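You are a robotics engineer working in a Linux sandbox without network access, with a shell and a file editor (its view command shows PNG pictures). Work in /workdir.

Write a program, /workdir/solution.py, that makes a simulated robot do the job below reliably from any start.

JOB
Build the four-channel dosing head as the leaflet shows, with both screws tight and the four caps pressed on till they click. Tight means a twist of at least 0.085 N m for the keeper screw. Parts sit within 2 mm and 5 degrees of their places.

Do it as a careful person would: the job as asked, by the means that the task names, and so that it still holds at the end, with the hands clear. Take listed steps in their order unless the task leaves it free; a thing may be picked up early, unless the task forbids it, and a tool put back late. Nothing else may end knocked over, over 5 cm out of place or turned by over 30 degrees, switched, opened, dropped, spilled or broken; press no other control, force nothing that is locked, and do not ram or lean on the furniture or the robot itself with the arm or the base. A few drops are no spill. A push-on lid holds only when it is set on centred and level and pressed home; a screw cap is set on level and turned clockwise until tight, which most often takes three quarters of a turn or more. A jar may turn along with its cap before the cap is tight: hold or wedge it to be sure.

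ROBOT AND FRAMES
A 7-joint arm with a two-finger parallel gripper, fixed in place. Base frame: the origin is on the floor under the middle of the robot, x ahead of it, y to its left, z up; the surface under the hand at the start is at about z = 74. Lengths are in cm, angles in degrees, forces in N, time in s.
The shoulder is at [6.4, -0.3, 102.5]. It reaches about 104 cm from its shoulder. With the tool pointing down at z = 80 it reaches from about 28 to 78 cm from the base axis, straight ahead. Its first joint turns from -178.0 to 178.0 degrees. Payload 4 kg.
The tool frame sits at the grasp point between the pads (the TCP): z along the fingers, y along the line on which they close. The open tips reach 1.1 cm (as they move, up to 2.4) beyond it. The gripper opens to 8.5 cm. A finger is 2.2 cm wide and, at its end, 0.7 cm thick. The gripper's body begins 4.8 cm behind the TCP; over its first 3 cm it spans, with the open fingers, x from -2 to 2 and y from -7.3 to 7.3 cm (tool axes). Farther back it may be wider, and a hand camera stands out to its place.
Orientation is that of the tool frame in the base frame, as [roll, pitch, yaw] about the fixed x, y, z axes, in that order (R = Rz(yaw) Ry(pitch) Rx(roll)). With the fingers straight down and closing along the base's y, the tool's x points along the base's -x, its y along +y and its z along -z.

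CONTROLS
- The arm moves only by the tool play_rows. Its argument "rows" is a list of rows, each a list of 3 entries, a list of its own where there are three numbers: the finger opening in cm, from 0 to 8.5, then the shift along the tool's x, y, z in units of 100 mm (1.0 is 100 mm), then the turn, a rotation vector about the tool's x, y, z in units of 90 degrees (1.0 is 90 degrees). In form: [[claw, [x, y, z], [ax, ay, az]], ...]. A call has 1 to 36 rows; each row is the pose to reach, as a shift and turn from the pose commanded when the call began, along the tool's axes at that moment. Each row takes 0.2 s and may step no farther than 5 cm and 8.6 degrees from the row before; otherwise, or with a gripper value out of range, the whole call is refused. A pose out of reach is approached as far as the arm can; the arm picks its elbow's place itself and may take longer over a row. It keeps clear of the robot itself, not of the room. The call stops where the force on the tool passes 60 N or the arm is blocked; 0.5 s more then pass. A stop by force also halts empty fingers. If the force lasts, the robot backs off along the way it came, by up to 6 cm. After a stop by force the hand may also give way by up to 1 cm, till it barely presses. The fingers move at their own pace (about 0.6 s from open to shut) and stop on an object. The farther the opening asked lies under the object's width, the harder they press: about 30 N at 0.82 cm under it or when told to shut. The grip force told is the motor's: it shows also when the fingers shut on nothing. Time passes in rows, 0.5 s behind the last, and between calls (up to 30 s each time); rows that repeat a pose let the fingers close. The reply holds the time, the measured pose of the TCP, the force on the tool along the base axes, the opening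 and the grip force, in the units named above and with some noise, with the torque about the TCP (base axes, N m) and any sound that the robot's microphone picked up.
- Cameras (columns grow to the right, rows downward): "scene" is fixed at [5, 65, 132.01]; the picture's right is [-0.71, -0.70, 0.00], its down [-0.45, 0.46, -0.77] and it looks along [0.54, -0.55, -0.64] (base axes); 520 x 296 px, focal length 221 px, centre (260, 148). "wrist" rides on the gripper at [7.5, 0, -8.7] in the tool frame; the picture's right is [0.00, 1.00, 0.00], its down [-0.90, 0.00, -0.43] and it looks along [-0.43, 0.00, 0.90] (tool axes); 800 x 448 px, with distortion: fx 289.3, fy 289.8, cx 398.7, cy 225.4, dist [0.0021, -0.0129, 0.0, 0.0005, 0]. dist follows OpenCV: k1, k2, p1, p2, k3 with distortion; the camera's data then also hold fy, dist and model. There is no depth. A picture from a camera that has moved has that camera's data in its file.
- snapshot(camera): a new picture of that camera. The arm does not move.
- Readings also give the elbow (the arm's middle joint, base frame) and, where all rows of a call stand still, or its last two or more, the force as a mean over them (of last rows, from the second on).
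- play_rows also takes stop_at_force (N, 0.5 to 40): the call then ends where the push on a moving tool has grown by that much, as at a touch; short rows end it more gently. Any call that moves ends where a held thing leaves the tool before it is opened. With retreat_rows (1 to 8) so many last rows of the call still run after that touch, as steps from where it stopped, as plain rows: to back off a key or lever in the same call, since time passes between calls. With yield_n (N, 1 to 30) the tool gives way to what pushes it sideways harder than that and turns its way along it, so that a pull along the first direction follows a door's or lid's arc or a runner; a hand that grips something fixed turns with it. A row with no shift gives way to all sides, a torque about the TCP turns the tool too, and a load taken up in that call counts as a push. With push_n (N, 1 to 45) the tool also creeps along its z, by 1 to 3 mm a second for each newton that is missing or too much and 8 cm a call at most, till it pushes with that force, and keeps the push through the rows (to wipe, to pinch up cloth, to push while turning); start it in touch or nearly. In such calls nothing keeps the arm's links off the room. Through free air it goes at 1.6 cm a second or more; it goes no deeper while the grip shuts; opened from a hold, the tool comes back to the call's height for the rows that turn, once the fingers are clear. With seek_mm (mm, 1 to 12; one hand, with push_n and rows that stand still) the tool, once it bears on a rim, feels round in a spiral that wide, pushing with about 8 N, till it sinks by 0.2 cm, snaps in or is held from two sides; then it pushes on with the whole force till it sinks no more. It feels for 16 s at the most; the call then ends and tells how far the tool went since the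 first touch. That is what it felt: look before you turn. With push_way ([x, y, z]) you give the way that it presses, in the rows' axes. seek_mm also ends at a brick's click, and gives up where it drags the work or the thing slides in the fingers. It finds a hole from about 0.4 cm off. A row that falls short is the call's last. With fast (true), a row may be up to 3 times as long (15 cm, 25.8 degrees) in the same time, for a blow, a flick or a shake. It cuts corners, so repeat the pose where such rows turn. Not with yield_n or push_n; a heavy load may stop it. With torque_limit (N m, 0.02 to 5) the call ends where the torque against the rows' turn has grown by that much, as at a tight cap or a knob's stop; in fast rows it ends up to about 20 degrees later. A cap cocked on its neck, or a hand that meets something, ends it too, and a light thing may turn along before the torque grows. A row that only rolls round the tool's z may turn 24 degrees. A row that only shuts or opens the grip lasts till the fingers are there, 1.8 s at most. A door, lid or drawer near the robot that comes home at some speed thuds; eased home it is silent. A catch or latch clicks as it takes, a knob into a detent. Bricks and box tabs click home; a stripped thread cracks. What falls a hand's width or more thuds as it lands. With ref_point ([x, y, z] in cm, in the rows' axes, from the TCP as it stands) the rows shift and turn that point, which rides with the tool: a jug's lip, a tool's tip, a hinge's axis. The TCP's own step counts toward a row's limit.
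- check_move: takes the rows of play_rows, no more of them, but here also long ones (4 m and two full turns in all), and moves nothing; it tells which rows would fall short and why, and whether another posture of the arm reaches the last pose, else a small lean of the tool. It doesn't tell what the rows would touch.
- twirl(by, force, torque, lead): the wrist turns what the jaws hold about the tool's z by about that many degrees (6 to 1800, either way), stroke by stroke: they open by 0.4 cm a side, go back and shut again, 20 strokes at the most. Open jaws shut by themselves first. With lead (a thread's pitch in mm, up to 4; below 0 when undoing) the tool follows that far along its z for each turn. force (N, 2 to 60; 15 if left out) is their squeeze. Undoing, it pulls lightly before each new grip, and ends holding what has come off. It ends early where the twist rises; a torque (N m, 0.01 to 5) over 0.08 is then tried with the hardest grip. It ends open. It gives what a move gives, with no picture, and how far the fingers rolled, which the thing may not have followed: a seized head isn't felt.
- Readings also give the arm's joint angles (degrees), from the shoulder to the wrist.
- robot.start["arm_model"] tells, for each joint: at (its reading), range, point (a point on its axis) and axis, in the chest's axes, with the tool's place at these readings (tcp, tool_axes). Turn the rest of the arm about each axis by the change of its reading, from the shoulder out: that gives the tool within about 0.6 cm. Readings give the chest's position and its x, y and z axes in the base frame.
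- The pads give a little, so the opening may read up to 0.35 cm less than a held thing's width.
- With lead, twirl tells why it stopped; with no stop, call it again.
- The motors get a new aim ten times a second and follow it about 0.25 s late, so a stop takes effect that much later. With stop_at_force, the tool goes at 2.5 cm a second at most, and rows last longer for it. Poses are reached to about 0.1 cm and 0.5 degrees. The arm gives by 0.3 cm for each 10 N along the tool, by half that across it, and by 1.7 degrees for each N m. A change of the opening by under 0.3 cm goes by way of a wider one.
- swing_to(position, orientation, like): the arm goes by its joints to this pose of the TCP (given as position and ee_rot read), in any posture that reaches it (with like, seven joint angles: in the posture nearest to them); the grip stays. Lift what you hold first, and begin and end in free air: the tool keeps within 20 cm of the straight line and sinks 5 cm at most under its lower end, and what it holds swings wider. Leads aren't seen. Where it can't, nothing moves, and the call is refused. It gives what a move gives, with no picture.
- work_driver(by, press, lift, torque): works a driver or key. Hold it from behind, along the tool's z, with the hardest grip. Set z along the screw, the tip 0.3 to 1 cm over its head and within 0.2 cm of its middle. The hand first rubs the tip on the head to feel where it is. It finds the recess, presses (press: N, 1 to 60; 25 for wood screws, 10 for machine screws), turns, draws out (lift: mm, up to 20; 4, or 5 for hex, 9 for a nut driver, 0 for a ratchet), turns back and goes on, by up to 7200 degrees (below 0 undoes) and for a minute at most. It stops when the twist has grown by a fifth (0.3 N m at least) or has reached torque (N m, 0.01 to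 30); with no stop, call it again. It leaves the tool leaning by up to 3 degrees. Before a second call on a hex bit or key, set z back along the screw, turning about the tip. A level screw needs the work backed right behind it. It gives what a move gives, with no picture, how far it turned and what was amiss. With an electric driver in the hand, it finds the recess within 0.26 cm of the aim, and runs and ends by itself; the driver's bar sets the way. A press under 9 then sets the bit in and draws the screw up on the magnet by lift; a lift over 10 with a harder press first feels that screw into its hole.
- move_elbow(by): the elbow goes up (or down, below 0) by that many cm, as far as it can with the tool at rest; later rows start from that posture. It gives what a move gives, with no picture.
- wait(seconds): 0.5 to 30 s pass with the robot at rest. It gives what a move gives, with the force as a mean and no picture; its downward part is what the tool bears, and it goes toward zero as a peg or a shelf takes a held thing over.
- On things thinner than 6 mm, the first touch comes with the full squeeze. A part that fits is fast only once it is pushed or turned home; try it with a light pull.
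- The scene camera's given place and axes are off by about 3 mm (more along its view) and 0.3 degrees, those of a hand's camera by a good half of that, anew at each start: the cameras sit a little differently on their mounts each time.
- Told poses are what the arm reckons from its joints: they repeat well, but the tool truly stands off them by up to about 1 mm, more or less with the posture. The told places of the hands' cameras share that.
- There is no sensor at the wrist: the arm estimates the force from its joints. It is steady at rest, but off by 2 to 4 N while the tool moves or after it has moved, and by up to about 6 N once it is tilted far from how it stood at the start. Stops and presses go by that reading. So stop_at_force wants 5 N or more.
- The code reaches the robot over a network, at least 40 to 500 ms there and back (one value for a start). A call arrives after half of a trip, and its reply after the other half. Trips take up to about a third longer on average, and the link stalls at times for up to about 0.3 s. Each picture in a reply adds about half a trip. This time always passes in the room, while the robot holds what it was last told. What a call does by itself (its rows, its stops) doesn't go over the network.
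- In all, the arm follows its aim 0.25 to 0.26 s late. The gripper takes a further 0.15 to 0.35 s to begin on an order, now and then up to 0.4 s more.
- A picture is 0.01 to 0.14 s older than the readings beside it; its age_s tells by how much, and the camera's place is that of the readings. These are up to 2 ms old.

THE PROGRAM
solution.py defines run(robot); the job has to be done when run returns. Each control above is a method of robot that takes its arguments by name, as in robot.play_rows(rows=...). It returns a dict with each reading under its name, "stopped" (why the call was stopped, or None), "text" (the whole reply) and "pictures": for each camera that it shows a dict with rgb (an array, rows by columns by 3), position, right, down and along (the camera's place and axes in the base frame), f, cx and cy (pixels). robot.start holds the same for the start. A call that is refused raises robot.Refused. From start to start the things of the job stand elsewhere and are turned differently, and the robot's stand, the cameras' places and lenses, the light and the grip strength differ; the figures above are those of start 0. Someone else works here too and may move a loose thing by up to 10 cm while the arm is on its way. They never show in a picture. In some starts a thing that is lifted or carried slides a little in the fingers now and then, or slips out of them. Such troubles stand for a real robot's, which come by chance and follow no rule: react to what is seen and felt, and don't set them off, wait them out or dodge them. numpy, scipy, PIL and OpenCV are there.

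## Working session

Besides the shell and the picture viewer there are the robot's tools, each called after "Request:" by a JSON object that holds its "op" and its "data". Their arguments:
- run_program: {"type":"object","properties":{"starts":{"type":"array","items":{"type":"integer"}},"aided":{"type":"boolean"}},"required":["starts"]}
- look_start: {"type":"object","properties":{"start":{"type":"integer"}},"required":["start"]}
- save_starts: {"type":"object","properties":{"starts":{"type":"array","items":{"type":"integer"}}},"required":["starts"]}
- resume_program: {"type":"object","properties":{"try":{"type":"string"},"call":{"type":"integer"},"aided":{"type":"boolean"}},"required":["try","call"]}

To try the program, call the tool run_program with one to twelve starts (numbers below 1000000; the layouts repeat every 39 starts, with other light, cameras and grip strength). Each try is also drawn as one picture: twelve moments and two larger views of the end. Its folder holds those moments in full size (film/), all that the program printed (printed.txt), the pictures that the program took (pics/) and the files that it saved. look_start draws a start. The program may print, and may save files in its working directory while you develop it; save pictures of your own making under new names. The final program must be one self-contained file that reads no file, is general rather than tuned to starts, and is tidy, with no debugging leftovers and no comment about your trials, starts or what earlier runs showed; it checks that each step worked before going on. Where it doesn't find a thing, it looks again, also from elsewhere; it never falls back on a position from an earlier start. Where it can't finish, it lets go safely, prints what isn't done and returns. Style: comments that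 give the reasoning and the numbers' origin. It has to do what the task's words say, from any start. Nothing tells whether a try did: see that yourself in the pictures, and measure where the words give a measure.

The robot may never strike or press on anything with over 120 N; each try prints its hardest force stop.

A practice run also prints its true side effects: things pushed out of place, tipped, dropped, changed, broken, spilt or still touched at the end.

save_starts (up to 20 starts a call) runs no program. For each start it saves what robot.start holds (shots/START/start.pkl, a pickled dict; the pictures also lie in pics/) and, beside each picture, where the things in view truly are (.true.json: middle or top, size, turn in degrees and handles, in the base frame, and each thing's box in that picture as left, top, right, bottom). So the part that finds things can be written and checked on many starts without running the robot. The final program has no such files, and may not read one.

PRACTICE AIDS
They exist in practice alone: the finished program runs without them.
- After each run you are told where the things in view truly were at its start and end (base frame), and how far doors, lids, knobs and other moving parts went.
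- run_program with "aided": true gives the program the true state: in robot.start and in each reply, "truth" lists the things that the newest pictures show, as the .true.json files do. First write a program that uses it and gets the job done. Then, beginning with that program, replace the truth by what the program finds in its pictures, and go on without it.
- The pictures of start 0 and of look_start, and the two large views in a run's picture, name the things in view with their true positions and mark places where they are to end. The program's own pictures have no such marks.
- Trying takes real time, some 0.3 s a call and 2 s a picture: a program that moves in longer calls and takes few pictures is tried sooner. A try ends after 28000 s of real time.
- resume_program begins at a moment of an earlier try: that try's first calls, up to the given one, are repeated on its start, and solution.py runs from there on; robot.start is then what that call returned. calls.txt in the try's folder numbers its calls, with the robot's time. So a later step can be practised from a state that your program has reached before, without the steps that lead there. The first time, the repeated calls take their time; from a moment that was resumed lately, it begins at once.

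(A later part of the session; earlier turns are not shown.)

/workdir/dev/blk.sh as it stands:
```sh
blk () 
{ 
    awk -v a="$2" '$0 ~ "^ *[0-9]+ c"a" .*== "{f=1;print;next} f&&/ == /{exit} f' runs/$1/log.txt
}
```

Request:
{"op": "run_program", "data": {"starts": [34,35,36,37,38,1,3,5], "aided": true}}

```text
start 34: the program ran to its end; ended at 3061 s after 1136 calls; force stops 0; side effects: none; picture: runs/025_start34/film.png
truly, at the start (base frame, cm): wide syringe barrel middle [52.6, 49.6, 78.2], turned -54.0 degrees; wide plunger middle [73.5, 19.3, 78.6], turned -43.0 degrees; narrow syringe barrel middle [48.1, 55.8, 78.2], turned -54.0 degrees; narrow plunger middle [67.9, 24.5, 78.6], turned -43.0 degrees; narrow syringe barrel middle [50.4, 52.7, 78.2], turned -54.0 degrees; narrow plunger middle [70.7, 21.9, 78.6], turned -43.0 degrees; wide syringe barrel middle [54.8, 46.5, 78.2], turned -54.0 degrees; wide plunger middle [76.3, 16.7, 78.6], turned -43.0 degrees; keeper plate middle [27.2, 42.5, 74.3], turned -30.0 degrees; drive bar middle [37.7, 23.4, 75.7], turned -38.0 degrees; retaining cap middle [46.7, 14.6, 74.7], turned 139.0 degrees; keeper screw middle [45.0, 24.0, 75.0], turned 33.0 degrees; keeper screw middle [80.6, 27.2, 75.0], turned 140.0 degrees; plate rest middle [35.0, 45.6, 74.6], turned -45.0 degrees; plate rest middle [37.7, 23.4, 74.6], turned -38.0 degrees; head stand middle [52.0, 30.8, 81.8], turned -45.0 degrees
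truly, at the end (base frame, cm): narrow plunger middle [70.8, 21.8, 78.6], turned -50.0 degrees; keeper plate middle [51.8, 30.2, 83.8], turned 132.0 degrees; drive bar middle [51.7, 30.2, 86.6], turned -48.0 degrees; retaining cap middle [54.7, 26.9, 87.9], turned 85.0 degrees; retaining cap middle [50.7, 31.3, 87.9], turned 108.0 degrees; retaining cap middle [48.7, 33.6, 87.9], turned -115.0 degrees; head stand middle [51.7, 30.2, 81.8], turned -48.0 degrees; green hex driver middle [60.7, 7.1, 79.7], turned 11.0 degrees; plunger holder middle [72.1, 20.6, 75.9], turned -43.0 degrees; screw holder middle [60.0, 11.0, 75.7], turned -78.0 degrees; plate rest middle [37.7, 23.3, 74.6], turned -38.0 degrees; barrel holder middle [51.5, 51.1, 76.5], turned -54.0 degrees; plate rest middle [35.0, 45.6, 74.6], turned -45.0 degrees; leaflet middle [71.0, 59.5, 87.3], turned -41.0 degrees
Trying again: the part slipped out of the fingers
Trying again: the part slipped out of the fingers
Trying again: the part slipped out of the fingers
Trying again: the part slipped out of the fingers
Trying again: the part slipped out of the fingers
Trying again: the part slipped out of the fingers
Trying again: the part slipped out of the fingers
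Trying again: the part slipped out of the fingers
Trying again: the part slipped out of the fingers
Trying again: the part slipped out of the fingers
Trying again: the part slipped out of the fingers
Trying again: the part slipped out of the fingers
Trying again: the part slipped out of the fingers
Trying again: the part slipped out of the fingers
Trying again: the part slipped out of the fingers
Trying again: the part slipped out of the fingers

start 35: the program ran to its end; ended at 2017 s after 798 calls; force stops 0; side effects: none; picture: runs/025_start35/film.png
truly, at the start (base frame, cm): wide syringe barrel middle [50.8, 57.2, 78.2], turned -56.0 degrees; wide plunger middle [73.8, 24.2, 78.6], turned -50.0 degrees; narrow syringe barrel middle [46.6, 63.5, 78.2], turned -56.0 degrees; narrow plunger middle [68.9, 30.0, 78.6], turned -50.0 degrees; narrow syringe barrel middle [48.7, 60.4, 78.2], turned -56.0 degrees; narrow plunger middle [71.4, 27.1, 78.6], turned -50.0 degrees; wide syringe barrel middle [53.0, 54.0, 78.2], turned -56.0 degrees; wide plunger middle [76.3, 21.3, 78.6], turned -50.0 degrees; keeper plate middle [31.6, 53.6, 75.1], turned 74.0 degrees; drive bar middle [38.9, 31.4, 75.7], turned -54.0 degrees; retaining cap middle [61.3, 12.4, 74.7], turned 27.0 degrees; retaining cap middle [62.6, 24.5, 74.7], turned 67.0 degrees; retaining cap middle [45.6, 20.5, 74.7], turned -48.0 degrees; retaining cap middle [50.2, 17.4, 74.7], turned 32.0 degrees; keeper screw middle [57.9, 15.6, 75.0], turned -155.0 degrees; plate rest middle [38.9, 31.4, 74.6], turned -54.0 degrees
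truly, at the end (base frame, cm): keeper plate middle [52.0, 37.8, 83.8], turned -45.0 degrees; drive bar middle [52.0, 37.8, 86.6], turned 135.0 degrees; retaining cap middle [55.1, 34.7, 87.9], turned -43.0 degrees; retaining cap middle [48.8, 41.0, 87.9], turned 40.0 degrees; retaining cap middle [50.9, 38.9, 87.9], turned -104.0 degrees; retaining cap middle [53.1, 36.8, 87.9], turned -78.0 degrees; head stand middle [52.0, 37.8, 81.8], turned -45.0 degrees; green hex driver middle [69.9, 12.4, 79.7], turned 32.0 degrees; plate rest middle [38.9, 31.5, 74.6], turned -54.0 degrees; plunger holder middle [72.6, 25.7, 75.9], turned -50.0 degrees; barrel holder middle [49.8, 58.8, 76.5], turned -56.0 degrees; screw holder middle [67.7, 15.8, 75.7], turned -59.0 degrees; leaflet middle [71.3, 64.9, 87.3], turned -45.0 degrees; plate rest middle [34.9, 52.8, 74.6], turned -45.0 degrees
Trying again: the part slipped out of the fingers
Trying again: the part slipped out of the fingers
Trying again: the fingers missed the screw
Trying again: the part slipped out of the fingers
Trying again: the part slipped out of the fingers
Trying again: the part slipped out of the fingers

start 36: the program ran to its end; ended at 2039 s after 776 calls; force stops 0; side effects: none; picture: runs/025_start36/film.png
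truly, at the start (base frame, cm): wide syringe barrel middle [41.0, 58.5, 78.2], turned -61.0 degrees; wide plunger middle [68.9, 30.9, 78.6], turned -46.0 degrees; narrow syringe barrel middle [37.2, 65.1, 78.2], turned -61.0 degrees; narrow plunger middle [63.7, 36.4, 78.6], turned -46.0 degrees; narrow syringe barrel middle [39.1, 61.8, 78.2], turned -61.0 degrees; wide syringe barrel middle [42.8, 55.2, 78.2], turned -61.0 degrees; wide plunger middle [71.5, 28.1, 78.6], turned -46.0 degrees; keeper plate middle [21.3, 53.8, 75.2], turned 51.0 degrees; drive bar middle [37.6, 29.2, 75.7], turned -27.0 degrees; retaining cap middle [57.6, 44.0, 74.7], turned -167.0 degrees; retaining cap middle [70.5, 9.7, 74.7], turned -175.0 degrees; retaining cap middle [60.5, 1.3, 74.7], turned 129.0 degrees; retaining cap middle [84.1, 26.4, 74.7], turned 64.0 degrees; keeper screw middle [80.5, 18.5, 75.0], turned -43.0 degrees; green hex driver middle [59.6, 14.3, 79.7], turned 25.0 degrees; screw holder middle [58.1, 17.9, 75.7], turned -65.0 degrees
truly, at the end (base frame, cm): keeper plate middle [45.0, 37.9, 83.8], turned -45.0 degrees; drive bar middle [44.9, 37.9, 86.6], turned -45.0 degrees; retaining cap middle [48.1, 34.7, 87.9], turned 134.0 degrees; retaining cap middle [46.0, 36.8, 87.9], turned 76.0 degrees; retaining cap middle [41.8, 41.0, 87.9], turned -115.0 degrees; retaining cap middle [43.9, 38.9, 87.9], turned 159.0 degrees; head stand middle [44.9, 37.8, 81.8], turned -45.0 degrees; green hex driver middle [59.8, 14.4, 79.7], turned 25.0 degrees; plate rest middle [37.6, 29.2, 74.6], turned -27.0 degrees; plunger holder middle [67.6, 32.3, 75.9], turned -46.0 degrees; screw holder middle [58.0, 17.9, 75.7], turned -66.0 degrees; barrel holder middle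 [40.1, 60.1, 76.5], turned -61.0 degrees; plate rest middle [27.9, 52.7, 74.6], turned -45.0 degrees; leaflet middle [60.5, 68.0, 87.3], turned -47.0 degrees
Trying again: the part slipped out of the fingers
Trying again: the part slipped out of the fingers
Trying again: the part slipped out of the fingers
Trying again: the part slipped out of the fingers
Trying again: the part slipped out of the fingers
Trying again: the part slipped out of the fingers
Trying again: the part slipped out of the fingers

start 37: the program ran to its end; ended at 3166 s after 1112 calls; force stops 0; side effects: none; picture: runs/025_start37/film.png
truly, at the start (base frame, cm): wide syringe barrel middle [61.2, 14.0, 78.2], turned -57.0 degrees; wide plunger middle [56.3, -34.2, 78.6], turned -77.0 degrees; narrow syringe barrel middle [57.0, 20.4, 78.2], turned -57.0 degrees; narrow plunger middle [54.6, -26.8, 78.6], turned -77.0 degrees; narrow syringe barrel middle [59.1, 17.2, 78.2], turned -57.0 degrees; narrow plunger middle [55.5, -30.5, 78.6], turned -77.0 degrees; wide syringe barrel middle [63.3, 10.8, 78.2], turned -57.0 degrees; wide plunger middle [57.2, -37.9, 78.6], turned -77.0 degrees; keeper plate middle [37.1, 13.6, 74.3], turned -129.0 degrees; drive bar middle [35.6, -11.1, 75.7], turned -89.0 degrees; retaining cap middle [30.0, -14.1, 74.7], turned 133.0 degrees; retaining cap middle [41.3, -44.6, 74.7], turned -94.0 degrees; retaining cap middle [60.9, -16.8, 74.7], turned -106.0 degrees; green hex driver middle [35.1, -33.2, 79.7], turned -33.0 degrees; screw holder middle [37.4, -29.9, 75.7], turned -123.0 degrees; plate rest middle [35.6, -11.1, 74.6], turned -89.0 degrees
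truly, at the end (base frame, cm): narrow plunger middle [50.9, -9.3, 76.2], turned -163.0 degrees; narrow plunger middle [48.2, -8.4, 83.8], turned -114.0 degrees; keeper plate middle [48.2, -9.9, 83.8], turned 91.0 degrees; drive bar middle [48.3, -9.9, 86.6], turned 91.0 degrees; retaining cap middle [48.4, -14.5, 87.9], turned 44.0 degrees; retaining cap middle [60.9, -16.8, 74.7], turned -106.0 degrees; head stand middle [48.3, -9.9, 81.8], turned -89.0 degrees; green hex driver middle [35.0, -33.3, 79.7], turned -34.0 degrees; plate rest middle [35.5, -11.1, 74.6], turned -89.0 degrees; screw holder middle [37.2, -29.9, 75.7], turned -125.0 degrees; plunger holder middle [57.3, -35.1, 75.9], turned -78.0 degrees; leaflet middle [80.6, -22.3, 87.3], turned -81.0 degrees; plate rest middle [47.0, 12.5, 74.6], turned -90.0 degrees; barrel holder middle [60.2, 15.6, 76.5], turned -57.0 degrees
Trying again: the part slipped out of the fingers
Trying again: the part slipped out of the fingers
Trying again: the part slipped out of the fingers
Trying again: the part slipped out of the fingers
Trying again: the part slipped out of the fingers
Trying again: the part slipped out of the fingers
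Trying again: the part slipped out of the fingers
Trying again: the part slipped out of the fingers
Trying again: the part slipped out of the fingers

start 38: the program ran to its end; ended at 2794 s after 1007 calls; force stops 0; side effects: none; picture: runs/025_start38/film.png
truly, at the start (base frame, cm): wide syringe barrel middle [31.9, 68.4, 78.2], turned -37.0 degrees; wide plunger middle [64.4, 28.7, 78.6], turned -64.0 degrees; narrow syringe barrel middle [25.8, 73.0, 78.2], turned -37.0 degrees; narrow plunger middle [61.0, 35.5, 78.6], turned -64.0 degrees; narrow syringe barrel middle [28.9, 70.7, 78.2], turned -37.0 degrees; narrow plunger middle [62.7, 32.1, 78.6], turned -64.0 degrees; wide syringe barrel middle [34.9, 66.1, 78.2], turned -37.0 degrees; wide plunger middle [66.1, 25.3, 78.6], turned -64.0 degrees; keeper plate middle [21.9, 61.6, 75.3], turned 151.0 degrees; drive bar middle [22.8, 45.2, 75.7], turned -41.0 degrees; retaining cap middle [49.5, 55.2, 74.7], turned 89.0 degrees; retaining cap middle [42.7, 29.1, 74.7], turned -18.0 degrees; retaining cap middle [25.9, 32.4, 74.7], turned -179.0 degrees; keeper screw middle [30.6, 28.2, 75.0], turned 108.0 degrees; keeper screw middle [39.4, 22.9, 75.0], turned 4.0 degrees; head stand middle [37.8, 44.9, 81.8], turned -45.0 degrees
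truly, at the end (base frame, cm): wide syringe barrel middle [32.6, 40.6, 74.8], turned 49.0 degrees; keeper plate middle [37.9, 45.0, 83.8], turned -46.0 degrees; drive bar middle [37.9, 45.0, 86.6], turned -45.0 degrees; retaining cap middle [49.5, 55.2, 74.7], turned 89.0 degrees; retaining cap middle [38.9, 43.9, 87.9], turned -174.0 degrees; retaining cap middle [41.1, 41.7, 87.9], turned -4.0 degrees; retaining cap middle [36.8, 46.1, 87.9], turned -120.0 degrees; head stand middle [37.9, 45.0, 81.8], turned -46.0 degrees; green hex driver middle [41.4, 23.9, 79.3], turned -135.0 degrees; screw holder middle [53.4, 23.7, 75.7], turned -45.0 degrees; leaflet middle [63.4, 63.6, 87.3], turned -37.0 degrees; plate rest middle [18.5, 46.8, 74.6], turned -39.0 degrees; plunger holder middle [63.5, 30.4, 75.9], turned -64.0 degrees; plate rest middle [24.2, 58.6, 74.6], turned -56.0 degrees; barrel holder middle [30.4, 69.5, 76.5], turned -37.0 degrees
Trying again: the part slipped out of the fingers
Trying again: the fingers missed the blue barrel
Trying again: the fingers missed the blue barrel
Trying again: the fingers missed the blue barrel
Trying again: the fingers missed the blue barrel
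Trying again: the fingers missed the blue barrel
Trying again: the fingers missed the blue barrel
Trying again: the part slipped out of the fingers
Trying again: the part slipped out of the fingers
Trying again: the part slipped out of the fingers
Trying again: the part slipped out of the fingers
Trying again: the part slipped out of the fingers
Trying again: the part slipped out of the fingers
Trying again: the part slipped out of the fingers

start 1: the program ran to its end; ended at 3269 s after 1179 calls; force stops 0; side effects: none; picture: runs/025_start1/film.png
truly, at the start (base frame, cm): wide syringe barrel middle [31.1, 69.1, 78.2], turned -55.0 degrees; wide plunger middle [65.0, 31.1, 78.6], turned -44.0 degrees; narrow syringe barrel middle [26.7, 75.3, 78.2], turned -55.0 degrees; narrow plunger middle [59.5, 36.4, 78.6], turned -44.0 degrees; narrow syringe barrel middle [28.9, 72.2, 78.2], turned -55.0 degrees; narrow plunger middle [62.3, 33.8, 78.6], turned -44.0 degrees; wide syringe barrel middle [33.2, 66.0, 78.2], turned -55.0 degrees; keeper plate middle [17.7, 54.4, 74.6], turned -151.0 degrees; drive bar middle [27.8, 33.9, 75.7], turned -65.0 degrees; retaining cap middle [46.9, 12.3, 74.7], turned -111.0 degrees; retaining cap middle [44.8, 51.0, 74.7], turned -33.0 degrees; retaining cap middle [39.9, 22.4, 74.7], turned 46.0 degrees; retaining cap middle [51.9, 40.2, 74.7], turned 178.0 degrees; keeper screw middle [51.5, 54.7, 75.0], turned -37.0 degrees; keeper screw middle [40.7, 54.9, 75.0], turned 89.0 degrees; green hex driver middle [51.2, 25.8, 79.7], turned 45.0 degrees
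truly, at the end (base frame, cm): narrow syringe barrel middle [20.9, 48.6, 74.8], turned -86.0 degrees; narrow plunger middle [40.8, 45.8, 76.2], turned 49.0 degrees; keeper plate middle [41.5, 42.7, 84.0], turned 63.0 degrees; drive bar middle [37.8, 44.7, 86.6], turned -46.0 degrees; retaining cap middle [40.9, 41.5, 87.9], turned 116.0 degrees; retaining cap middle [36.7, 45.8, 87.9], turned 107.0 degrees; retaining cap middle [34.6, 47.9, 87.9], turned -147.0 degrees; keeper screw middle [44.6, 48.6, 81.8], turned 4.0 degrees; keeper screw middle [38.6, 36.9, 85.9], turned -80.0 degrees; head stand middle [37.8, 44.7, 81.8], turned -46.0 degrees; green hex driver middle [51.0, 26.1, 79.7], turned -136.0 degrees; screw holder middle [48.1, 28.9, 75.7], turned -47.0 degrees; plate rest middle [27.8, 33.9, 74.6], turned -65.0 degrees; plunger holder middle [63.7, 32.5, 75.9], turned -43.0 degrees; leaflet middle [62.2, 66.3, 87.3], turned -37.0 degrees; plate rest middle [20.2, 60.2, 74.6], turned -46.0 degrees
Trying again: the part slipped out of the fingers
Trying again: the part slipped out of the fingers
Trying again: the part slipped out of the fingers
Trying again: the part slipped out of the fingers
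Trying again: a move fell short: None
Trying again: a move fell short: None
Trying again: the part slipped out of the fingers
Trying again: the yellow plunger is not where it was put
Trying again: the part slipped out of the fingers
Trying again: the part slipped out of the fingers

start 3: the program ran to its end; ended at 3467 s after 1192 calls; force stops 1, the hardest at 71 N; side effects: head stand tipped; picture: runs/025_start3/film.png
truly, at the start (base frame, cm): wide syringe barrel middle [57.8, 15.6, 78.2], turned -110.0 degrees; wide plunger middle [60.1, -27.4, 78.6], turned -89.0 degrees; narrow syringe barrel middle [60.4, 22.7, 78.2], turned -110.0 degrees; narrow plunger middle [60.0, -19.8, 78.6], turned -89.0 degrees; narrow syringe barrel middle [59.1, 19.2, 78.2], turned -110.0 degrees; narrow plunger middle [60.0, -23.6, 78.6], turned -89.0 degrees; wide syringe barrel middle [56.6, 12.0, 78.2], turned -110.0 degrees; wide plunger middle [60.1, -31.2, 78.6], turned -89.0 degrees; keeper plate middle [42.6, 20.4, 75.2], turned 132.0 degrees; drive bar middle [35.1, -18.0, 75.7], turned -94.0 degrees; retaining cap middle [50.8, -44.0, 74.7], turned 104.0 degrees; retaining cap middle [29.5, -1.5, 74.7], turned 53.0 degrees; retaining cap middle [50.9, -49.4, 74.7], turned 75.0 degrees; retaining cap middle [56.2, -40.1, 74.7], turned -166.0 degrees; keeper screw middle [42.6, -26.0, 75.0], turned -40.0 degrees; keeper screw middle [62.2, -10.1, 75.0], turned 159.0 degrees
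truly, at the end (base frame, cm): wide syringe barrel middle [57.6, -8.0, 76.1], turned 90.0 degrees; wide plunger middle [55.7, 1.2, 75.2], turned -48.0 degrees; narrow syringe barrel middle [51.5, -5.7, 76.8], turned -88.0 degrees; narrow plunger middle [57.4, -1.0, 75.0], turned -57.0 degrees; narrow syringe barrel middle [54.3, -7.0, 76.5], turned 133.0 degrees; narrow plunger middle [59.6, -3.3, 75.1], turned 130.0 degrees; wide syringe barrel middle [53.3, -1.0, 75.2], turned -54.0 degrees; wide plunger middle [59.6, -6.1, 75.4], turned 169.0 degrees; keeper plate middle [56.7, -3.8, 74.3], turned 109.0 degrees; drive bar middle [60.8, -0.3, 75.2], turned -50.0 degrees; retaining cap middle [51.3, -35.6, 74.7], turned 70.0 degrees; retaining cap middle [47.8, -18.0, 74.7], turned -159.0 degrees; retaining cap middle [36.3, -22.5, 74.8], turned 97.0 degrees; retaining cap middle [62.7, -0.7, 75.2], turned 132.0 degrees; keeper screw middle [53.5, 2.9, 75.0], turned -122.0 degrees; keeper screw middle [63.2, -5.6, 74.5], turned 140.0 degrees
Trying again: the part slipped out of the fingers
Trying again: the part slipped out of the fingers
Trying again: the part slipped out of the fingers
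Trying again: the part slipped out of the fingers
Trying again: the part slipped out of the fingers
Trying again: the part slipped out of the fingers
Trying again: the part slipped out of the fingers
Trying again: the part slipped out of the fingers
Trying again: a move fell short: stopped in row 11: the force on the tool passed its limit at 71 N (the readings are from after the stop); the commanded pose is now the measured one

start 5: the program ran to its end; ended at 5535 s after 1816 calls; force stops 0; side effects: none; picture: runs/025_start5/film.png
truly, at the start (base frame, cm): wide syringe barrel middle [34.8, 61.5, 78.2], turned -70.0 degrees; wide plunger middle [70.7, 29.7, 78.6], turned -45.0 degrees; narrow syringe barrel middle [32.1, 68.6, 78.2], turned -70.0 degrees; narrow plunger middle [65.3, 35.0, 78.6], turned -45.0 degrees; narrow syringe barrel middle [33.5, 65.1, 78.2], turned -70.0 degrees; narrow plunger middle [68.0, 32.3, 78.6], turned -45.0 degrees; wide syringe barrel middle [36.1, 57.9, 78.2], turned -70.0 degrees; keeper plate middle [27.3, 43.7, 75.0], turned 46.0 degrees; drive bar middle [33.5, 27.9, 75.7], turned -42.0 degrees; retaining cap middle [35.1, 19.2, 74.7], turned -44.0 degrees; retaining cap middle [59.2, 10.2, 74.7], turned -173.0 degrees; green hex driver middle [52.9, 13.0, 79.7], turned 36.0 degrees; screw holder middle [50.6, 16.3, 75.7], turned -54.0 degrees
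truly, at the end (base frame, cm): narrow syringe barrel middle [37.4, 34.3, 74.8], turned -145.0 degrees; narrow plunger middle [68.0, 32.2, 78.6], turned -44.0 degrees; keeper plate middle [45.0, 37.8, 83.8], turned -45.0 degrees; drive bar middle [44.9, 37.9, 86.6], turned -45.0 degrees; retaining cap middle [48.1, 34.7, 87.9], turned 41.0 degrees; retaining cap middle [35.1, 19.2, 74.7], turned -44.0 degrees; retaining cap middle [43.9, 39.0, 87.9], turned -45.0 degrees; head stand middle [44.9, 37.9, 81.8], turned -45.0 degrees; plate rest middle [33.6, 28.0, 74.6], turned -42.0 degrees; screw holder middle [49.7, 17.2, 75.7], turned -58.0 degrees; plunger holder middle [69.4, 30.9, 75.9], turned -44.0 degrees; leaflet middle [70.4, 58.3, 87.3], turned -49.0 degrees; plate rest middle [27.9, 52.7, 74.6], turned -45.0 degrees; green hex driver middle [65.6, 8.0, 74.9], turned -164.0 degrees; barrel holder middle [34.1, 63.3, 76.5], turned -70.0 degrees
Trying again: the part slipped out of the fingers
Trying again: the fingers missed the yellow barrel
Trying again: the fingers missed the yellow barrel
Trying again: the part slipped out of the fingers
Trying again: the part slipped out of the fingers
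Trying again: the part slipped out of the fingers
Trying again: the part slipped out of the fingers
Trying again: the part slipped out of the fingers
Trying again: the driver would not go into its holder
Trying again: the driver would not go into its holder
Trying again: the driver would not go into its holder
Trying again: the driver would not go into its holder
Trying again: the driver would not go into its holder
Trying again: the driver would not go into its holder
Trying again: the part slipped out of the fingers
Trying again: the part slipped out of the fingers
Trying again: the part slipped out of the fingers
Trying again: the part slipped out of the fingers
Trying again: the part slipped out of the fingers
```

```bash
cd /workdir; python dev/ev.py '025_*' | cut -c1-170
```

```text
t1 c31 p13 blue barrel -4.5 [] 133s ex1 sn0 pk0 TR1 ok
t1 c123 p38 blue barrel 4.5 [([0.3, 7.1, 1.6], 158, 68)] 250s ex3 sn3 pk0 TR1 ok
t1 c212 p63 keeper plate 0 [] 133s ex1 sn0 pk0 TR0 ok
t1 c312 p96 driver [([14.3, 4.9, 5.3], 330, 180)] 516s ex8 sn3 pk1 TR1 ok
t1 c539 p167 yellow plunger 1.5 [([1.5, 3.0, 2.2], 95, 85)] 1186s ex15 sn1 pk17 TR5 FAIL
t1 c926 p284 blue plunger 4.5 [] 128s ex1 sn0 pk0 TR0 ok
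t1 c1027 p315 cap -1.5 [] 146s ex3 sn0 pk0 TR1 ok
t1 c1090 p337 cap 4.5 [] 223s ex7 sn0 pk0 TR1 ok
t3 c54 p18 yellow barrel -1.5 [([-23.1, 10.7, 5.8], 258, 87)] 317s ex3 sn3 pk0 TR2 ok
t3 c198 p58 keeper plate 0 [] 252s ex2 sn0 pk0 TR1 ok
t3 c331 p103 driver [([25.1, -14.0, 0.9], 250, 90)] 295s ex2 sn2 pk0 TR1 ok
t3 c448 p138 blue plunger -4.5 [] 421s ex4 sn0 pk0 TR1 ok
t3 c612 p193 yellow plunger 1.5 [([8.1, 8.2, 0.6], 87, 85)] 177s ex1 sn1 pk2 TR1 ok
t3 c672 p208 blue plunger 4.5 [] 295s ex3 sn2 pk0 TR1 ok
t3 c865 p264 cap 4.5 [([25.6, 2.8, 0.7], 160, 180)] 984s ex18 sn6 pk0 TR2 FAIL
34 c69 p21 yellow barrel 1.5 [([-2.2, 7.2, 1.6], 40, 68)] 247s ex2 sn2 pk2 TR1 ok
34 c311 p84 yellow plunger -1.5 [([0.9, -7.8, 1.3], 246, 103)] 346s ex3 sn3 pk4 TR1 ok
34 c426 p109 yellow plunger 1.5 [] 768s ex9 sn0 pk0 TR8 FAIL
34 c720 p218 blue plunger 4.5 [] 779s ex9 sn0 pk0 TR5 ok
34 c1009 p324 drive bar 0 [] 160s ex1 sn0 pk0 TR1 ok
35 c31 p13 blue barrel -4.5 [([-13.3, 0.7, 0.8], 55, 87)] 237s ex2 sn2 pk2 TR1 ok
35 c215 p57 screw -6.9 [([-3.3, 3.7, 2.0], 341, 80)] 307s ex4 sn3 pk0 TR2 ok
35 c405 p114 blue plunger -4.5 [([22.3, -0.7, 3.1], 326, 107)] 224s ex2 sn2 pk2 TR1 ok
35 c527 p142 blue plunger 4.5 [([14.4, -1.4, 0.7], 334, 86)] 326s ex3 sn3 pk5 TR1 ok
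35 c722 p187 cap 1.5 [] 126s ex1 sn0 pk0 TR1 ok
36 c31 p13 blue barrel -4.5 [] 142s ex1 sn0 pk0 TR1 ok
36 c105 p34 yellow barrel 1.5 [] 149s ex1 sn0 pk0 TR1 ok
36 c180 p55 keeper plate 0 [] 150s ex1 sn0 pk0 TR1 ok
36 c290 p88 driver [([10.4, -12.8, 0.9], 302, 90)] 307s ex2 sn2 pk3 TR1 ok
36 c438 p127 yellow plunger -1.5 [([4.8, 11.5, 0.6], 185, 85)] 224s ex2 sn2 pk2 TR1 ok
36 c632 p175 cap 1.5 [([10.5, 9.6, 0.8], 264, 90)] 199s ex2 sn1 pk0 TR1 ok
36 c707 p197 cap 4.5 [] 166s ex3 sn0 pk0 TR1 ok
37 c51 p17 yellow barrel -1.5 [([-15.6, 6.8, 0.8], 69, 87)] 280s ex2 sn2 pk5 TR1 ok
37 c166 p41 blue barrel 4.5 [([10.3, -8.7, 0.8], 250, 87)] 233s ex2 sn2 pk0 TR1 ok
37 c241 p61 keeper plate 0 [([-15.7, -7.4, 1.1], 273, 11)] 235s ex2 sn1 pk0 TR1 ok
37 c352 p95 screw 6.9 [] 135s ex1 sn0 pk0 TR1 ok
37 c406 p112 driver [([27.5, -1.1, 0.9], 20, 90)] 277s ex2 sn2 pk1 TR1 ok
37 c546 p151 yellow plunger -1.5 [([-0.5, 2.7, 2.2], 285, 85)] 499s ex6 sn0 pk0 TR1 FAIL
37 c705 p204 yellow plunger 1.5 [([-0.7, 2.4, 2.2], 287, 85)] 328s ex5 sn0 pk0 TR1 FAIL
37 c819 p254 blue plunger 4.5 [] 300s ex3 sn2 pk2 TR1 ok
37 c975 p301 cap 4.5 [([6.0, -14.5, 0.8], 116, 90)] 381s ex5 sn4 pk0 TR1 ok
38 c31 p13 blue barrel -4.5 [([-3.2, -7.5, 0.8], 88, 86)] 592s ex6 sn6 pk0 TR7 FAIL
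38 c229 p81 yellow barrel -1.5 [] 121s ex1 sn0 pk0 TR0 ok
38 c314 p104 keeper plate 0 [([-22.3, 1.4, 1.1], 233, 10)] 149s ex1 sn0 pk0 TR1 ok
38 c384 p129 screw -6.9 [([-7.8, 0.3, 11.2], 236, 17)] 325s ex4 sn3 pk0 TR1 ok
38 c518 p166 driver [([17.3, -12.2, 5.3], 270, 180)] 384s ex8 sn0 pk0 TR1 FAIL
38 c656 p226 yellow plunger -1.5 [([10.4, 4.1, 1.8], 4, 67)] 221s ex2 sn2 pk2 TR1 ok
38 c732 p246 yellow plunger 1.5 [([10.1, -15.5, 0.6], 338, 85)] 151s ex1 sn1 pk0 TR1 ok
38 c863 p281 cap 1.5 [] 196s ex2 sn0 pk0 TR1 ok
38 c943 p311 cap 4.5 [] 157s ex3 sn0 pk0 TR1 ok
t5 c53 p17 yellow barrel -1.5 [([1.1, -1.0, 10.0], 77, 86)] 503s ex5 sn5 pk2 TR3 ok
t5 c218 p64 yellow barrel 1.5 [([-2.3, 4.7, 2.4], 254, 87)] 362s ex5 sn1 pk0 TR2 FAIL
t5 c342 p114 blue barrel 4.5 [] 416s ex4 sn3 pk5 TR1 ok
t5 c535 p166 screw 6.9 [([32.1, 22.3, 0.4], 355, 80)] 260s ex3 sn2 pk0 TR1 ok
t5 c629 p193 driver [([46.1, -2.6, 0.9], 88, 90)] 2722s ex12 sn12 pk60 TR7 FAIL
t5 c1463 p336 blue plunger -4.5 [] 105s ex1 sn0 pk0 TR1 ok
t5 c1502 p350 yellow plunger -1.5 [([-3.3, -8.3, 1.6], 150, 83)] 220s ex2 sn2 pk0 TR1 ok
t5 c1575 p370 blue plunger 4.5 [([14.6, 3.3, 0.7], 162, 86)] 213s ex2 sn2 pk0 TR1 ok
t5 c1647 p390 drive bar 0 [] 158s ex1 sn0 pk0 TR1 ok
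t5 c1720 p415 cap -4.5 [] 129s ex1 sn0 pk0 TR1 ok
```

```bash
cd /workdir; . dev/blk.sh; blk 025_start3 865 | grep -v "^.\{22\} *\(ALL\|grip \|above\)" | cut -c1-190 | head -90
```

```text
2479 c865 p264 == mount cap 4.5
2479 c865 p264 grip (200, 20, 0.0) 4.1619405399307015
2485 c867 p265 above 1.0 [ 50.78 -43.98  75.54] [0. 0. 0.] 
2488 c869 p266      TRUE-est [-0.    0.03 -0.09] top 75.5 tilt 0 vs 0.0 
2495 c872 p266 gripped 1.61 [0.33 0.   1.5 ] [2.0, -2.4, -1.6]
2496 c873 p266 yaw 195 0.21
2502 c875 p266    > play_rows heard: thud
2502 c875 p266 DROP cap [ 3.59 -0.42 21.3 ]
2502 c875 p266 TROUBLE the part slipped out of the fingers [ 48.   -13.59  95.34] [25.0, 21.0, 40.5, 107.6, 5.3, 46.2, -63.9]
2539 c893 p274 leads [([51.2, -35.5, 75.0], 1.0), ([47.5, -6.5, 86.9], 0.91), ([49.9, -7.8, 83.7], 0.58), ([46.7, -10.3, 88.7], 0.49)] 8
2539 c893 p274      ALL {((48.0, -8.4, 87.9), (87.1, 88.6), 52.0, 0), ((51.3, -35.6, 74.7), (74.0, 75.5), 70.0, 180), ((48.2, -11.4, 87.9), (87.1, 88.6), 141.0, 0), ((47.9, -5.3, 87.9), (87.
2568 c900 p277 examined 1.0 3 [ 51.19 -35.55  75.68] [0. 0. 1.] [1.   1.   1.   0.92 0.51]
2568 c900 p277      TRUE-est [ 0.1   0.08 -0.23] top 75.5 tilt 180 vs 0.0 
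2591 c907 p280 examined 0.48 3 [47.57 -8.11 87.66] [0. 0. 1.] [0.48 0.28 0.1  0.22 0.2 ]
2591 c907 p280      TRUE-est [-0.23  0.47  0.99] top 88.6 tilt 0 vs 0.0 BIG
2610 c913 p283 examined 0.67 3 [47.44 -5.67 87.59] [0. 0. 1.] [0.67 0.16 0.18 0.17 0.2 ]
2610 c913 p283      TRUE-est [-0.37  0.46  1.06] top 88.6 tilt 0 vs 0.0 BIG
2610 c913 p283 grip (0, 7, 0.0) 20.56831289571909
2619 c915 p284 above 0.19 [47.44 -5.56 87.59] [ 0.   0.  91.2] 
2619 c915 p284 snatch 3.22 (89.99999999999999, array([ 0., 12.,  0.])) 1.86 [-0.   -0.   -0.75] [ 1.87 -0.    8.8 ] [-6. 34.  0. 93.  1. 65. 95.]
2634 c919 p284 touched [0.06 0.04 1.27]
2636 c920 p284 snatched 1.68 [4.9, -3.2, -1.6]
2644 c923 p285      TRUE-est [ 0.32 -0.21  0.71] top 98.1 tilt 10 vs 11.9 BIG
2644 c923 p285 free place [-11.   14.    1.5] [ 2. 51.  0. 80.  0. 49. 88.]
2648 c924 p285    > play_rows heard: pop, pop, thud / stopped in row 11: the force on the tool passed its limit at 71 N (the readings are from after the stop); the commanded pose is now the 
2648 c924 p285 TROUBLE a move fell short: stopped in row 11: the force on the tool passed its limit at 71 N (the readings are from after the stop); the commanded pose is now the measured one
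2655 c927 p285 yaw 230 0.01
2661 c929 p286 stand 0.15 [ 0.11 -0.03  0.  ] 0.16
2674 c933 p288 relocated 0.16 [-17.53   3.41   0.  ] 7.42
2682 c935 p289 stand 0.1 [0.11 0.01 0.  ] 0.22
2691 c937 p289 down -0.27 False 0
2706 c941 p289 pressed -0.72 [3.2, -1.8, -0.9] False BIG
2742 c959 p297 leads [([60.8, -0.0, 75.5], 1.0), ([50.1, -11.5, 78.4], 1.0), ([62.8, 7.8, 75.0], 1.0), ([51.2, -35.5, 75.0], 0.99)] 21
2742 c959 p297      ALL {((51.3, -35.6, 74.7), (74.0, 75.5), 70.0, 180), ((47.8, -18.0, 74.7), (74.0, 75.5), -159.0, 180), ((62.9, 7.8, 74.8), (73.7, 75.9), -61.0, 89), ((62.7, -0.7, 75.2), 
2770 c965 p300 examined 0.43 3 [61.95 -1.21 75.96] [-0.64 -0.5   0.58] [ 0.26  0.01  0.01  0.43 -0.08]
2770 c965 p300      TRUE-est [ 0.02  0.3  -0.33] top 76.3 tilt 88 vs 54.4 BIG
2795 c972 p303 examined 0.33 3 [62.4  -0.6  76.03] [0. 0. 1.] [ 0.33  0.09  0.03 -0.07  0.13]
2795 c972 p303      TRUE-est [-0.2   0.24 -0.08] top 76.3 tilt 88 vs 0.0 BIG
2813 c978 p306 examined 0.29 3 [52.05 -9.41 76.44] [ 0.34  0.94 -0.  ] [0.   0.29 0.16 0.2  0.17]
2813 c978 p306      TRUE-est [ 4.79 -7.43 -1.74] top 75.5 tilt 180 vs 90.0 BIG
2835 c985 p309 examined 0.35 3 [ 51.2  -13.48  76.44] [-0.66 -0.76 -0.  ] [0.   0.11 0.35 0.14 0.15]
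2835 c985 p309      TRUE-est [ 3.89  5.09 -1.74] top 75.5 tilt 180 vs 90.2 BIG
2864 c993 p312 examined 0.95 3 [63.42  8.11 74.85] [ 0.87  0.5  -0.  ] [0.41 0.95 0.92 0.86 0.85]
2864 c993 p312      TRUE-est [-0.12  0.08 -0.05] top 75.9 tilt 89 vs 90.2 
2864 c993 p312 snatch 0.17 (-60.096909137471954, array([0., 0., 0.])) 1.51 [-0.   -0.   -0.75] [-0. -0.  3.] [  8.  53.   0.  78.   0.  49. -68.]
2880 c997 p312 snatched 1.47 [0.7, -0.9, 5.3]
2883 c1000 p313      TRUE-est [-0.06  0.03 -0.06] top 77.4 tilt 90 vs 90.1 
2883 c1000 p313 free place [-20.   17.    0.8] [ 10.  56.   0.  70.  -0.  54. -11.]
2894 c1002 p313 set down [-0.04  0.04  0.09] stopped in row 28: the force on the tool changed by as much as was asked; the commanded pose now lies on the row's line, as far along as the tool
2894 c1003 p314      TRUE-est [-0.02 -0.05 -0.02] top 76.0 tilt 90 vs 90.1 
2921 c1012 p317 examined 0.95 3 [65.24 11.68 74.84] [-0.  1. -0.] [0.42 0.95 0.95 0.85 0.84]
2921 c1012 p317      TRUE-est [-0.03  0.06 -0.05] top 75.9 tilt 89 vs 90.2 
2921 c1012 p317 snatch 7.44 (90.14981911375034, array([56.84,  0.15,  0.  ])) 1.6 [-0.   -0.   -0.62] [0. 0. 3.] [-16.  71.   0.  65. -56.  77. 137.]
2942 c1017 p317 snatched 1.57 [3.6, -2.0, 1.6]
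2945 c1020 p318      TRUE-est [ 0.03 -0.02 -0.07] top 77.4 tilt 89 vs 89.5 
2945 c1020 p318 free place [-20.   17.    1.5] [23. 77.  0. 31. 24. 96. 45.]
2957 c1022 p318 set down [0.01 0.01 0.13] stopped in row 28: the force on the tool changed by as much as was asked; the commanded pose now lies on the row's line, as far along as the tool go
2957 c1023 p319      TRUE-est [-0.05 -0.05 -0.12] top 75.5 tilt 0 vs 0.2 
2985 c1032 p322 examined 0.98 3 [65.27 10.02 75.55] [-0.  0.  1.] [0.97 0.98 0.98 0.89 0.48]
2985 c1032 p322      TRUE-est [-0.1   0.09 -0.1 ] top 75.5 tilt 0 vs 0.0 
2985 c1032 p322 grip (330, 0, 0.0) 0.09516189671764207
2993 c1034 p323 above 1.0 [65.29 10.03 75.53] [ 0.  0. -0.] 
2996 c1036 p324      TRUE-est [ 0.11  0.04 -0.09] top 75.5 tilt 0 vs 0.0 
3003 c1039 p324 gripped 1.61 [0.01 0.   1.28] [1.2, -0.4, -0.7]
3005 c1040 p324 yaw 195 0.18
3010 c1042 p325 stand 0.0 [0. 0. 0.] 0.0
3025 c1046 p327 relocated 0.13 [-17.86   1.12   0.  ] 36.91
3032 c1048 p328 stand 0.0 [0. 0. 0.] 0.0
3040 c1050 p328 down -0.25 False 0
3054 c1054 p328 pressed -0.77 [3.6, 1.5, 0.1] False BIG
3090 c1072 p336 leads [([60.8, -0.1, 75.5], 1.0), ([50.0, -11.4, 78.3], 1.0), ([40.6, -28.3, 75.0], 1.0), ([51.2, -35.5, 75.0], 0.99)] 13
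3090 c1072 p336      ALL {((40.7, -28.3, 74.8), (73.7, 75.9), -88.0, 89), ((51.3, -35.6, 74.7), (74.0, 75.5), 70.0, 180), ((47.8, -18.0, 74.7), (74.0, 75.5), -159.0, 180), ((62.7, -0.7, 75.2
3117 c1078 p339 examined 0.48 3 [62.17 -0.03 75.49] [-0.6   0.62  0.51] [0.38 0.29 0.32 0.36 0.48]
3117 c1078 p339      TRUE-est [-0.14 -0.18  0.09] top 76.3 tilt 88 vs 59.4 
3137 c1085 p342 examined 0.61 3 [62.48 -0.63 76.  ] [0. 0. 1.] [ 0.61  0.02  0.    0.1  -0.08]
3137 c1085 p342      TRUE-est [-0.16  0.17 -0.05] top 76.3 tilt 88 vs 0.0 
3155 c1091 p345 examined 0.27 3 [52.07 -9.64 76.44] [ 0.7   0.71 -0.  ] [0.   0.27 0.22 0.18 0.17]
3155 c1091 p345      TRUE-est [ 4.89 -7.16 -1.74] top 75.5 tilt 180 vs 90.0 BIG
3177 c1098 p348 examined 0.39 3 [ 50.81 -12.07  76.44] [-0.74  0.67  0.  ] [0.   0.26 0.39 0.11 0.13]
3177 c1098 p348      TRUE-est [ 3.61  5.4  -1.74] top 75.5 tilt 180 vs 90.0 BIG
3205 c1105 p351 examined 0.88 3 [ 39.82 -28.37  74.85] [-1.   -0.05 -0.  ] [0.39 0.87 0.88 0.83 0.83]
3205 c1105 p351      TRUE-est [-0.13  0.04 -0.05] top 75.9 tilt 89 vs 90.2 
3205 c1105 p351 snatch 0.47 (93.12260711205042, array([-11.98,  -0.65,   0.  ])) 1.51 [-0.   -0.   -0.75] [-0.03  0.62  2.93] [-32.  39.   0. 115.  28.  22. 100.]
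3225 c1110 p351 touched [ 0.02  0.02 -0.06]
3227 c1111 p351 snatched 1.47 [1.8, -1.3, 0.4]
3231 c1114 p352      TRUE-est [ 0.07 -0.06 -0.07] top 77.6 tilt 90 vs 89.7 
3231 c1114 p352 free place [ 22.   -13.     0.79] [-47.  40.   0. 109.  -0.  31.  40.]
3242 c1116 p352 set down [ 0.01 -0.06  0.02] stopped in row 26: the force on the tool changed by as much as was asked; the commanded pose now lies on the row's line, as far along as the tool
3242 c1117 p353      TRUE-est [ 0.02 -0.05 -0.05] top 75.8 tilt 90 vs 90.0 
3266 c1126 p356 examined 0.88 3 [ 35.63 -32.09  74.85] [-0.11 -0.99 -0.  ] [0.49 0.87 0.88 0.82 0.84]
```

```bash
cd /workdir; . dev/blk.sh; blk 025_start34 426 | grep -v "^.\{15\} *\(ALL\)" | cut -c1-170 | head -42; echo; blk 025_start38 31 | grep -v "^.\{15\} *\(ALL\)" | cut -c1-190 | head -16
```

```text
1178 c426 p109 == mount yellow plunger 1.5
1178 c426 p109 grip (10, 7, 0.0) 0.3635563487263774
1182 c428 p110 above 1.0 [70.76 21.76 80.79] [0. 0. 0.] 
1185 c430 p111      TRUE-est [-0.03  0.15  0.  ] top 82.8 tilt 0 vs 0.0 
1192 c433 p111 gripped 1.48 [ 0.1  -0.    1.32] [-1.2, 0.8, -0.1]
1194 c434 p111 yaw 185 0.09
1197 c436 p111 DROP yellow plunger [ 7.52  3.14 19.34]
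1197 c436 p111 TROUBLE the part slipped out of the fingers [59.57 27.54 93.34] [35.9, 42.1, 13.1, 66.2, -4.8, 68.3, -46.4]
1233 c454 p119 leads [] 0
1260 c461 p122 examined 0.67 3 [53.09 29.55 85.05] [0. 0. 1.] [0.67 0.   0.06 0.17 0.19]
1260 c461 p122      TRUE-est [-0.88 -3.02  0.95] top 88.0 tilt 0 vs 0.0 BIG
1282 c464 p122 pressed -0.74 [0.4, 1.6, 2.1] False BIG
1316 c482 p130 leads [] 0
1343 c489 p133 examined 0.75 3 [53.11 29.51 85.06] [0. 0. 1.] [0.75 0.23 0.   0.16 0.21]
1343 c489 p133      TRUE-est [-0.87 -3.06  0.94] top 88.0 tilt 0 vs 0.0 BIG
1343 c489 p133 grip (0, 0, 0.0) 8.042141871109942
1356 c491 p134 above 0.88 [53.1  29.57 85.13] [  0.   0. -45.] 
1358 c493 p135      TRUE-est [-3.14  0.02  0.81] top 88.0 tilt 0 vs 0.0 BIG
1365 c496 p135 gripped 1.48 [-0.01  0.    1.25] [-0.4, -0.4, 0.8]
1367 c497 p135    > play_rows stopped in row 7: the held thing left the tool; the commanded pose is now the measured one
1369 c498 p135 TROUBLE the part slipped out of the fingers [53.3  29.66 91.58] [52.2, 42.7, 38.3, 75.4, -26.7, 70.0, -57.8]
1405 c516 p143 leads [([52.9, 29.8, 87.2], 0.87), ([49.3, 29.9, 82.7], 0.49)] 0
1431 c523 p146 examined 0.79 3 [52.81 29.74 87.44] [0. 0. 1.] [0.79 0.   0.   0.19 0.19]
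1431 c523 p146      TRUE-est [-0.88 -2.82 -1.24] top 88.2 tilt 3 vs 0.0 BIG
1431 c523 p146 grip (270, 0, 0.0) 0.11584946013621841
1444 c525 p147 above 0.98 [52.82 29.75 87.52] [ 0.   0.  74.4] 
1446 c527 p148      TRUE-est [-2.52  1.54 -1.37] top 88.2 tilt 3 vs 0.0 BIG
1453 c530 p148 bad grip True 0.0
1476 c539 p151 examined 0.77 3 [53.08 29.52 85.01] [0. 0. 1.] [0.77 0.   0.   0.15 0.21]
1476 c539 p151      TRUE-est [-0.98 -3.07  0.99] top 88.0 tilt 0 vs 0.0 BIG
1476 c539 p151 grip (0, 0, 0.0) 10.08878767294144
1488 c541 p152 above 0.84 [53.08 29.56 85.09] [  0.   0. -45.] 
1490 c543 p153      TRUE-est [-3.2   0.1   0.83] top 88.0 tilt 0 vs 0.0 BIG
1497 c546 p153 gripped 1.48 [-0.    0.    1.28] [-0.3, 1.4, 2.7]
1499 c547 p153    > play_rows stopped in row 5: the held thing left the tool; the commanded pose is now the measured one
1501 c548 p153 TROUBLE the part slipped out of the fingers [53.29 29.55 89.83] [51.1, 43.2, 35.5, 77.0, -25.3, 67.0, -58.7]
1537 c566 p161 leads [] 0
1563 c573 p164 examined 0.78 3 [53.05 29.51 85.08] [0. 0. 1.] [0.78 0.2  0.   0.2  0.2 ]
1563 c573 p164      TRUE-est [-0.92 -3.01  0.92] top 88.0 tilt 0 vs 0.0 BIG
1563 c573 p164 grip (0, 0, 0.0) 7.634515916684842
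1577 c575 p165 above 0.98 [53.05 29.51 85.15] [  0.   0. -45.] 
1579 c577 p166      TRUE-est [-3.14  0.08  0.78] top 88.0 tilt 0 vs 0.0 BIG

  76 c31  p13  == mount blue barrel -4.5
  76 c31  p13  grip (130, 20, 0.0) 3.117026361192682
  84 c33  p14  above 1.0 [34.95 65.91 82.09] [0. 0. 0.] 
  86 c35  p15       TRUE-est [ 0.18 -0.06 -0.03] top 82.1 tilt 0 vs 0.0 
  92 c38  p15  gripped 1.52 [0.36 0.   1.37] [-0.1, -2.4, -1.5]
  95 c39  p15  yaw 300 0.25
 100 c41  p15  DROP blue barrel [-4.08 -0.59 19.99]
 100 c41  p15  TROUBLE the part slipped out of the fingers [34.54 47.25 93.97] [52.2, 26.5, -3.8, 96.6, -8.2, 38.2, 25.5]
 133 c59  p23  leads [([28.3, 43.7, 75.4], 0.99), ([27.5, 44.0, 78.2], 0.48), ([26.7, 44.3, 90.2], 0.45)] 0
 153 c65  p26  examined 0.74 3 [27.75 44.33 75.02] [-0.67  0.74  0.05] [0.   0.74 0.13 0.71 0.25]
 153 c65  p26       TRUE-est [-0.05  0.21 -0.03] top 76.2 tilt 86 vs 87.2 
 153 c65  p26  snatch 6.62 (-44.94879271937841, array([25.44,  8.  ,  0.  ])) 1.23 [-0.  -0.  -5.2] [ 0.81 -2.57  5.36] [ 41.  42.   0. 116. -69.  26. -22.]
 177 c69  p26  touched [ 0.02 -0.01  0.73]
 180 c71  p26  TROUBLE the fingers missed the blue barrel [31.64 39.4  77.59] [55.9, 42.2, 21.0, 116.8, -76.8, 39.4, -17.3]
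 216 c89  p34  leads [([29.0, 44.4, 75.4], 0.99)] 0
 240 c95  p37  examined 0.75 3 [28.35 45.05 75.03] [-0.71  0.7   0.06] [ 0.    0.75  0.06  0.74 -0.  ]
```

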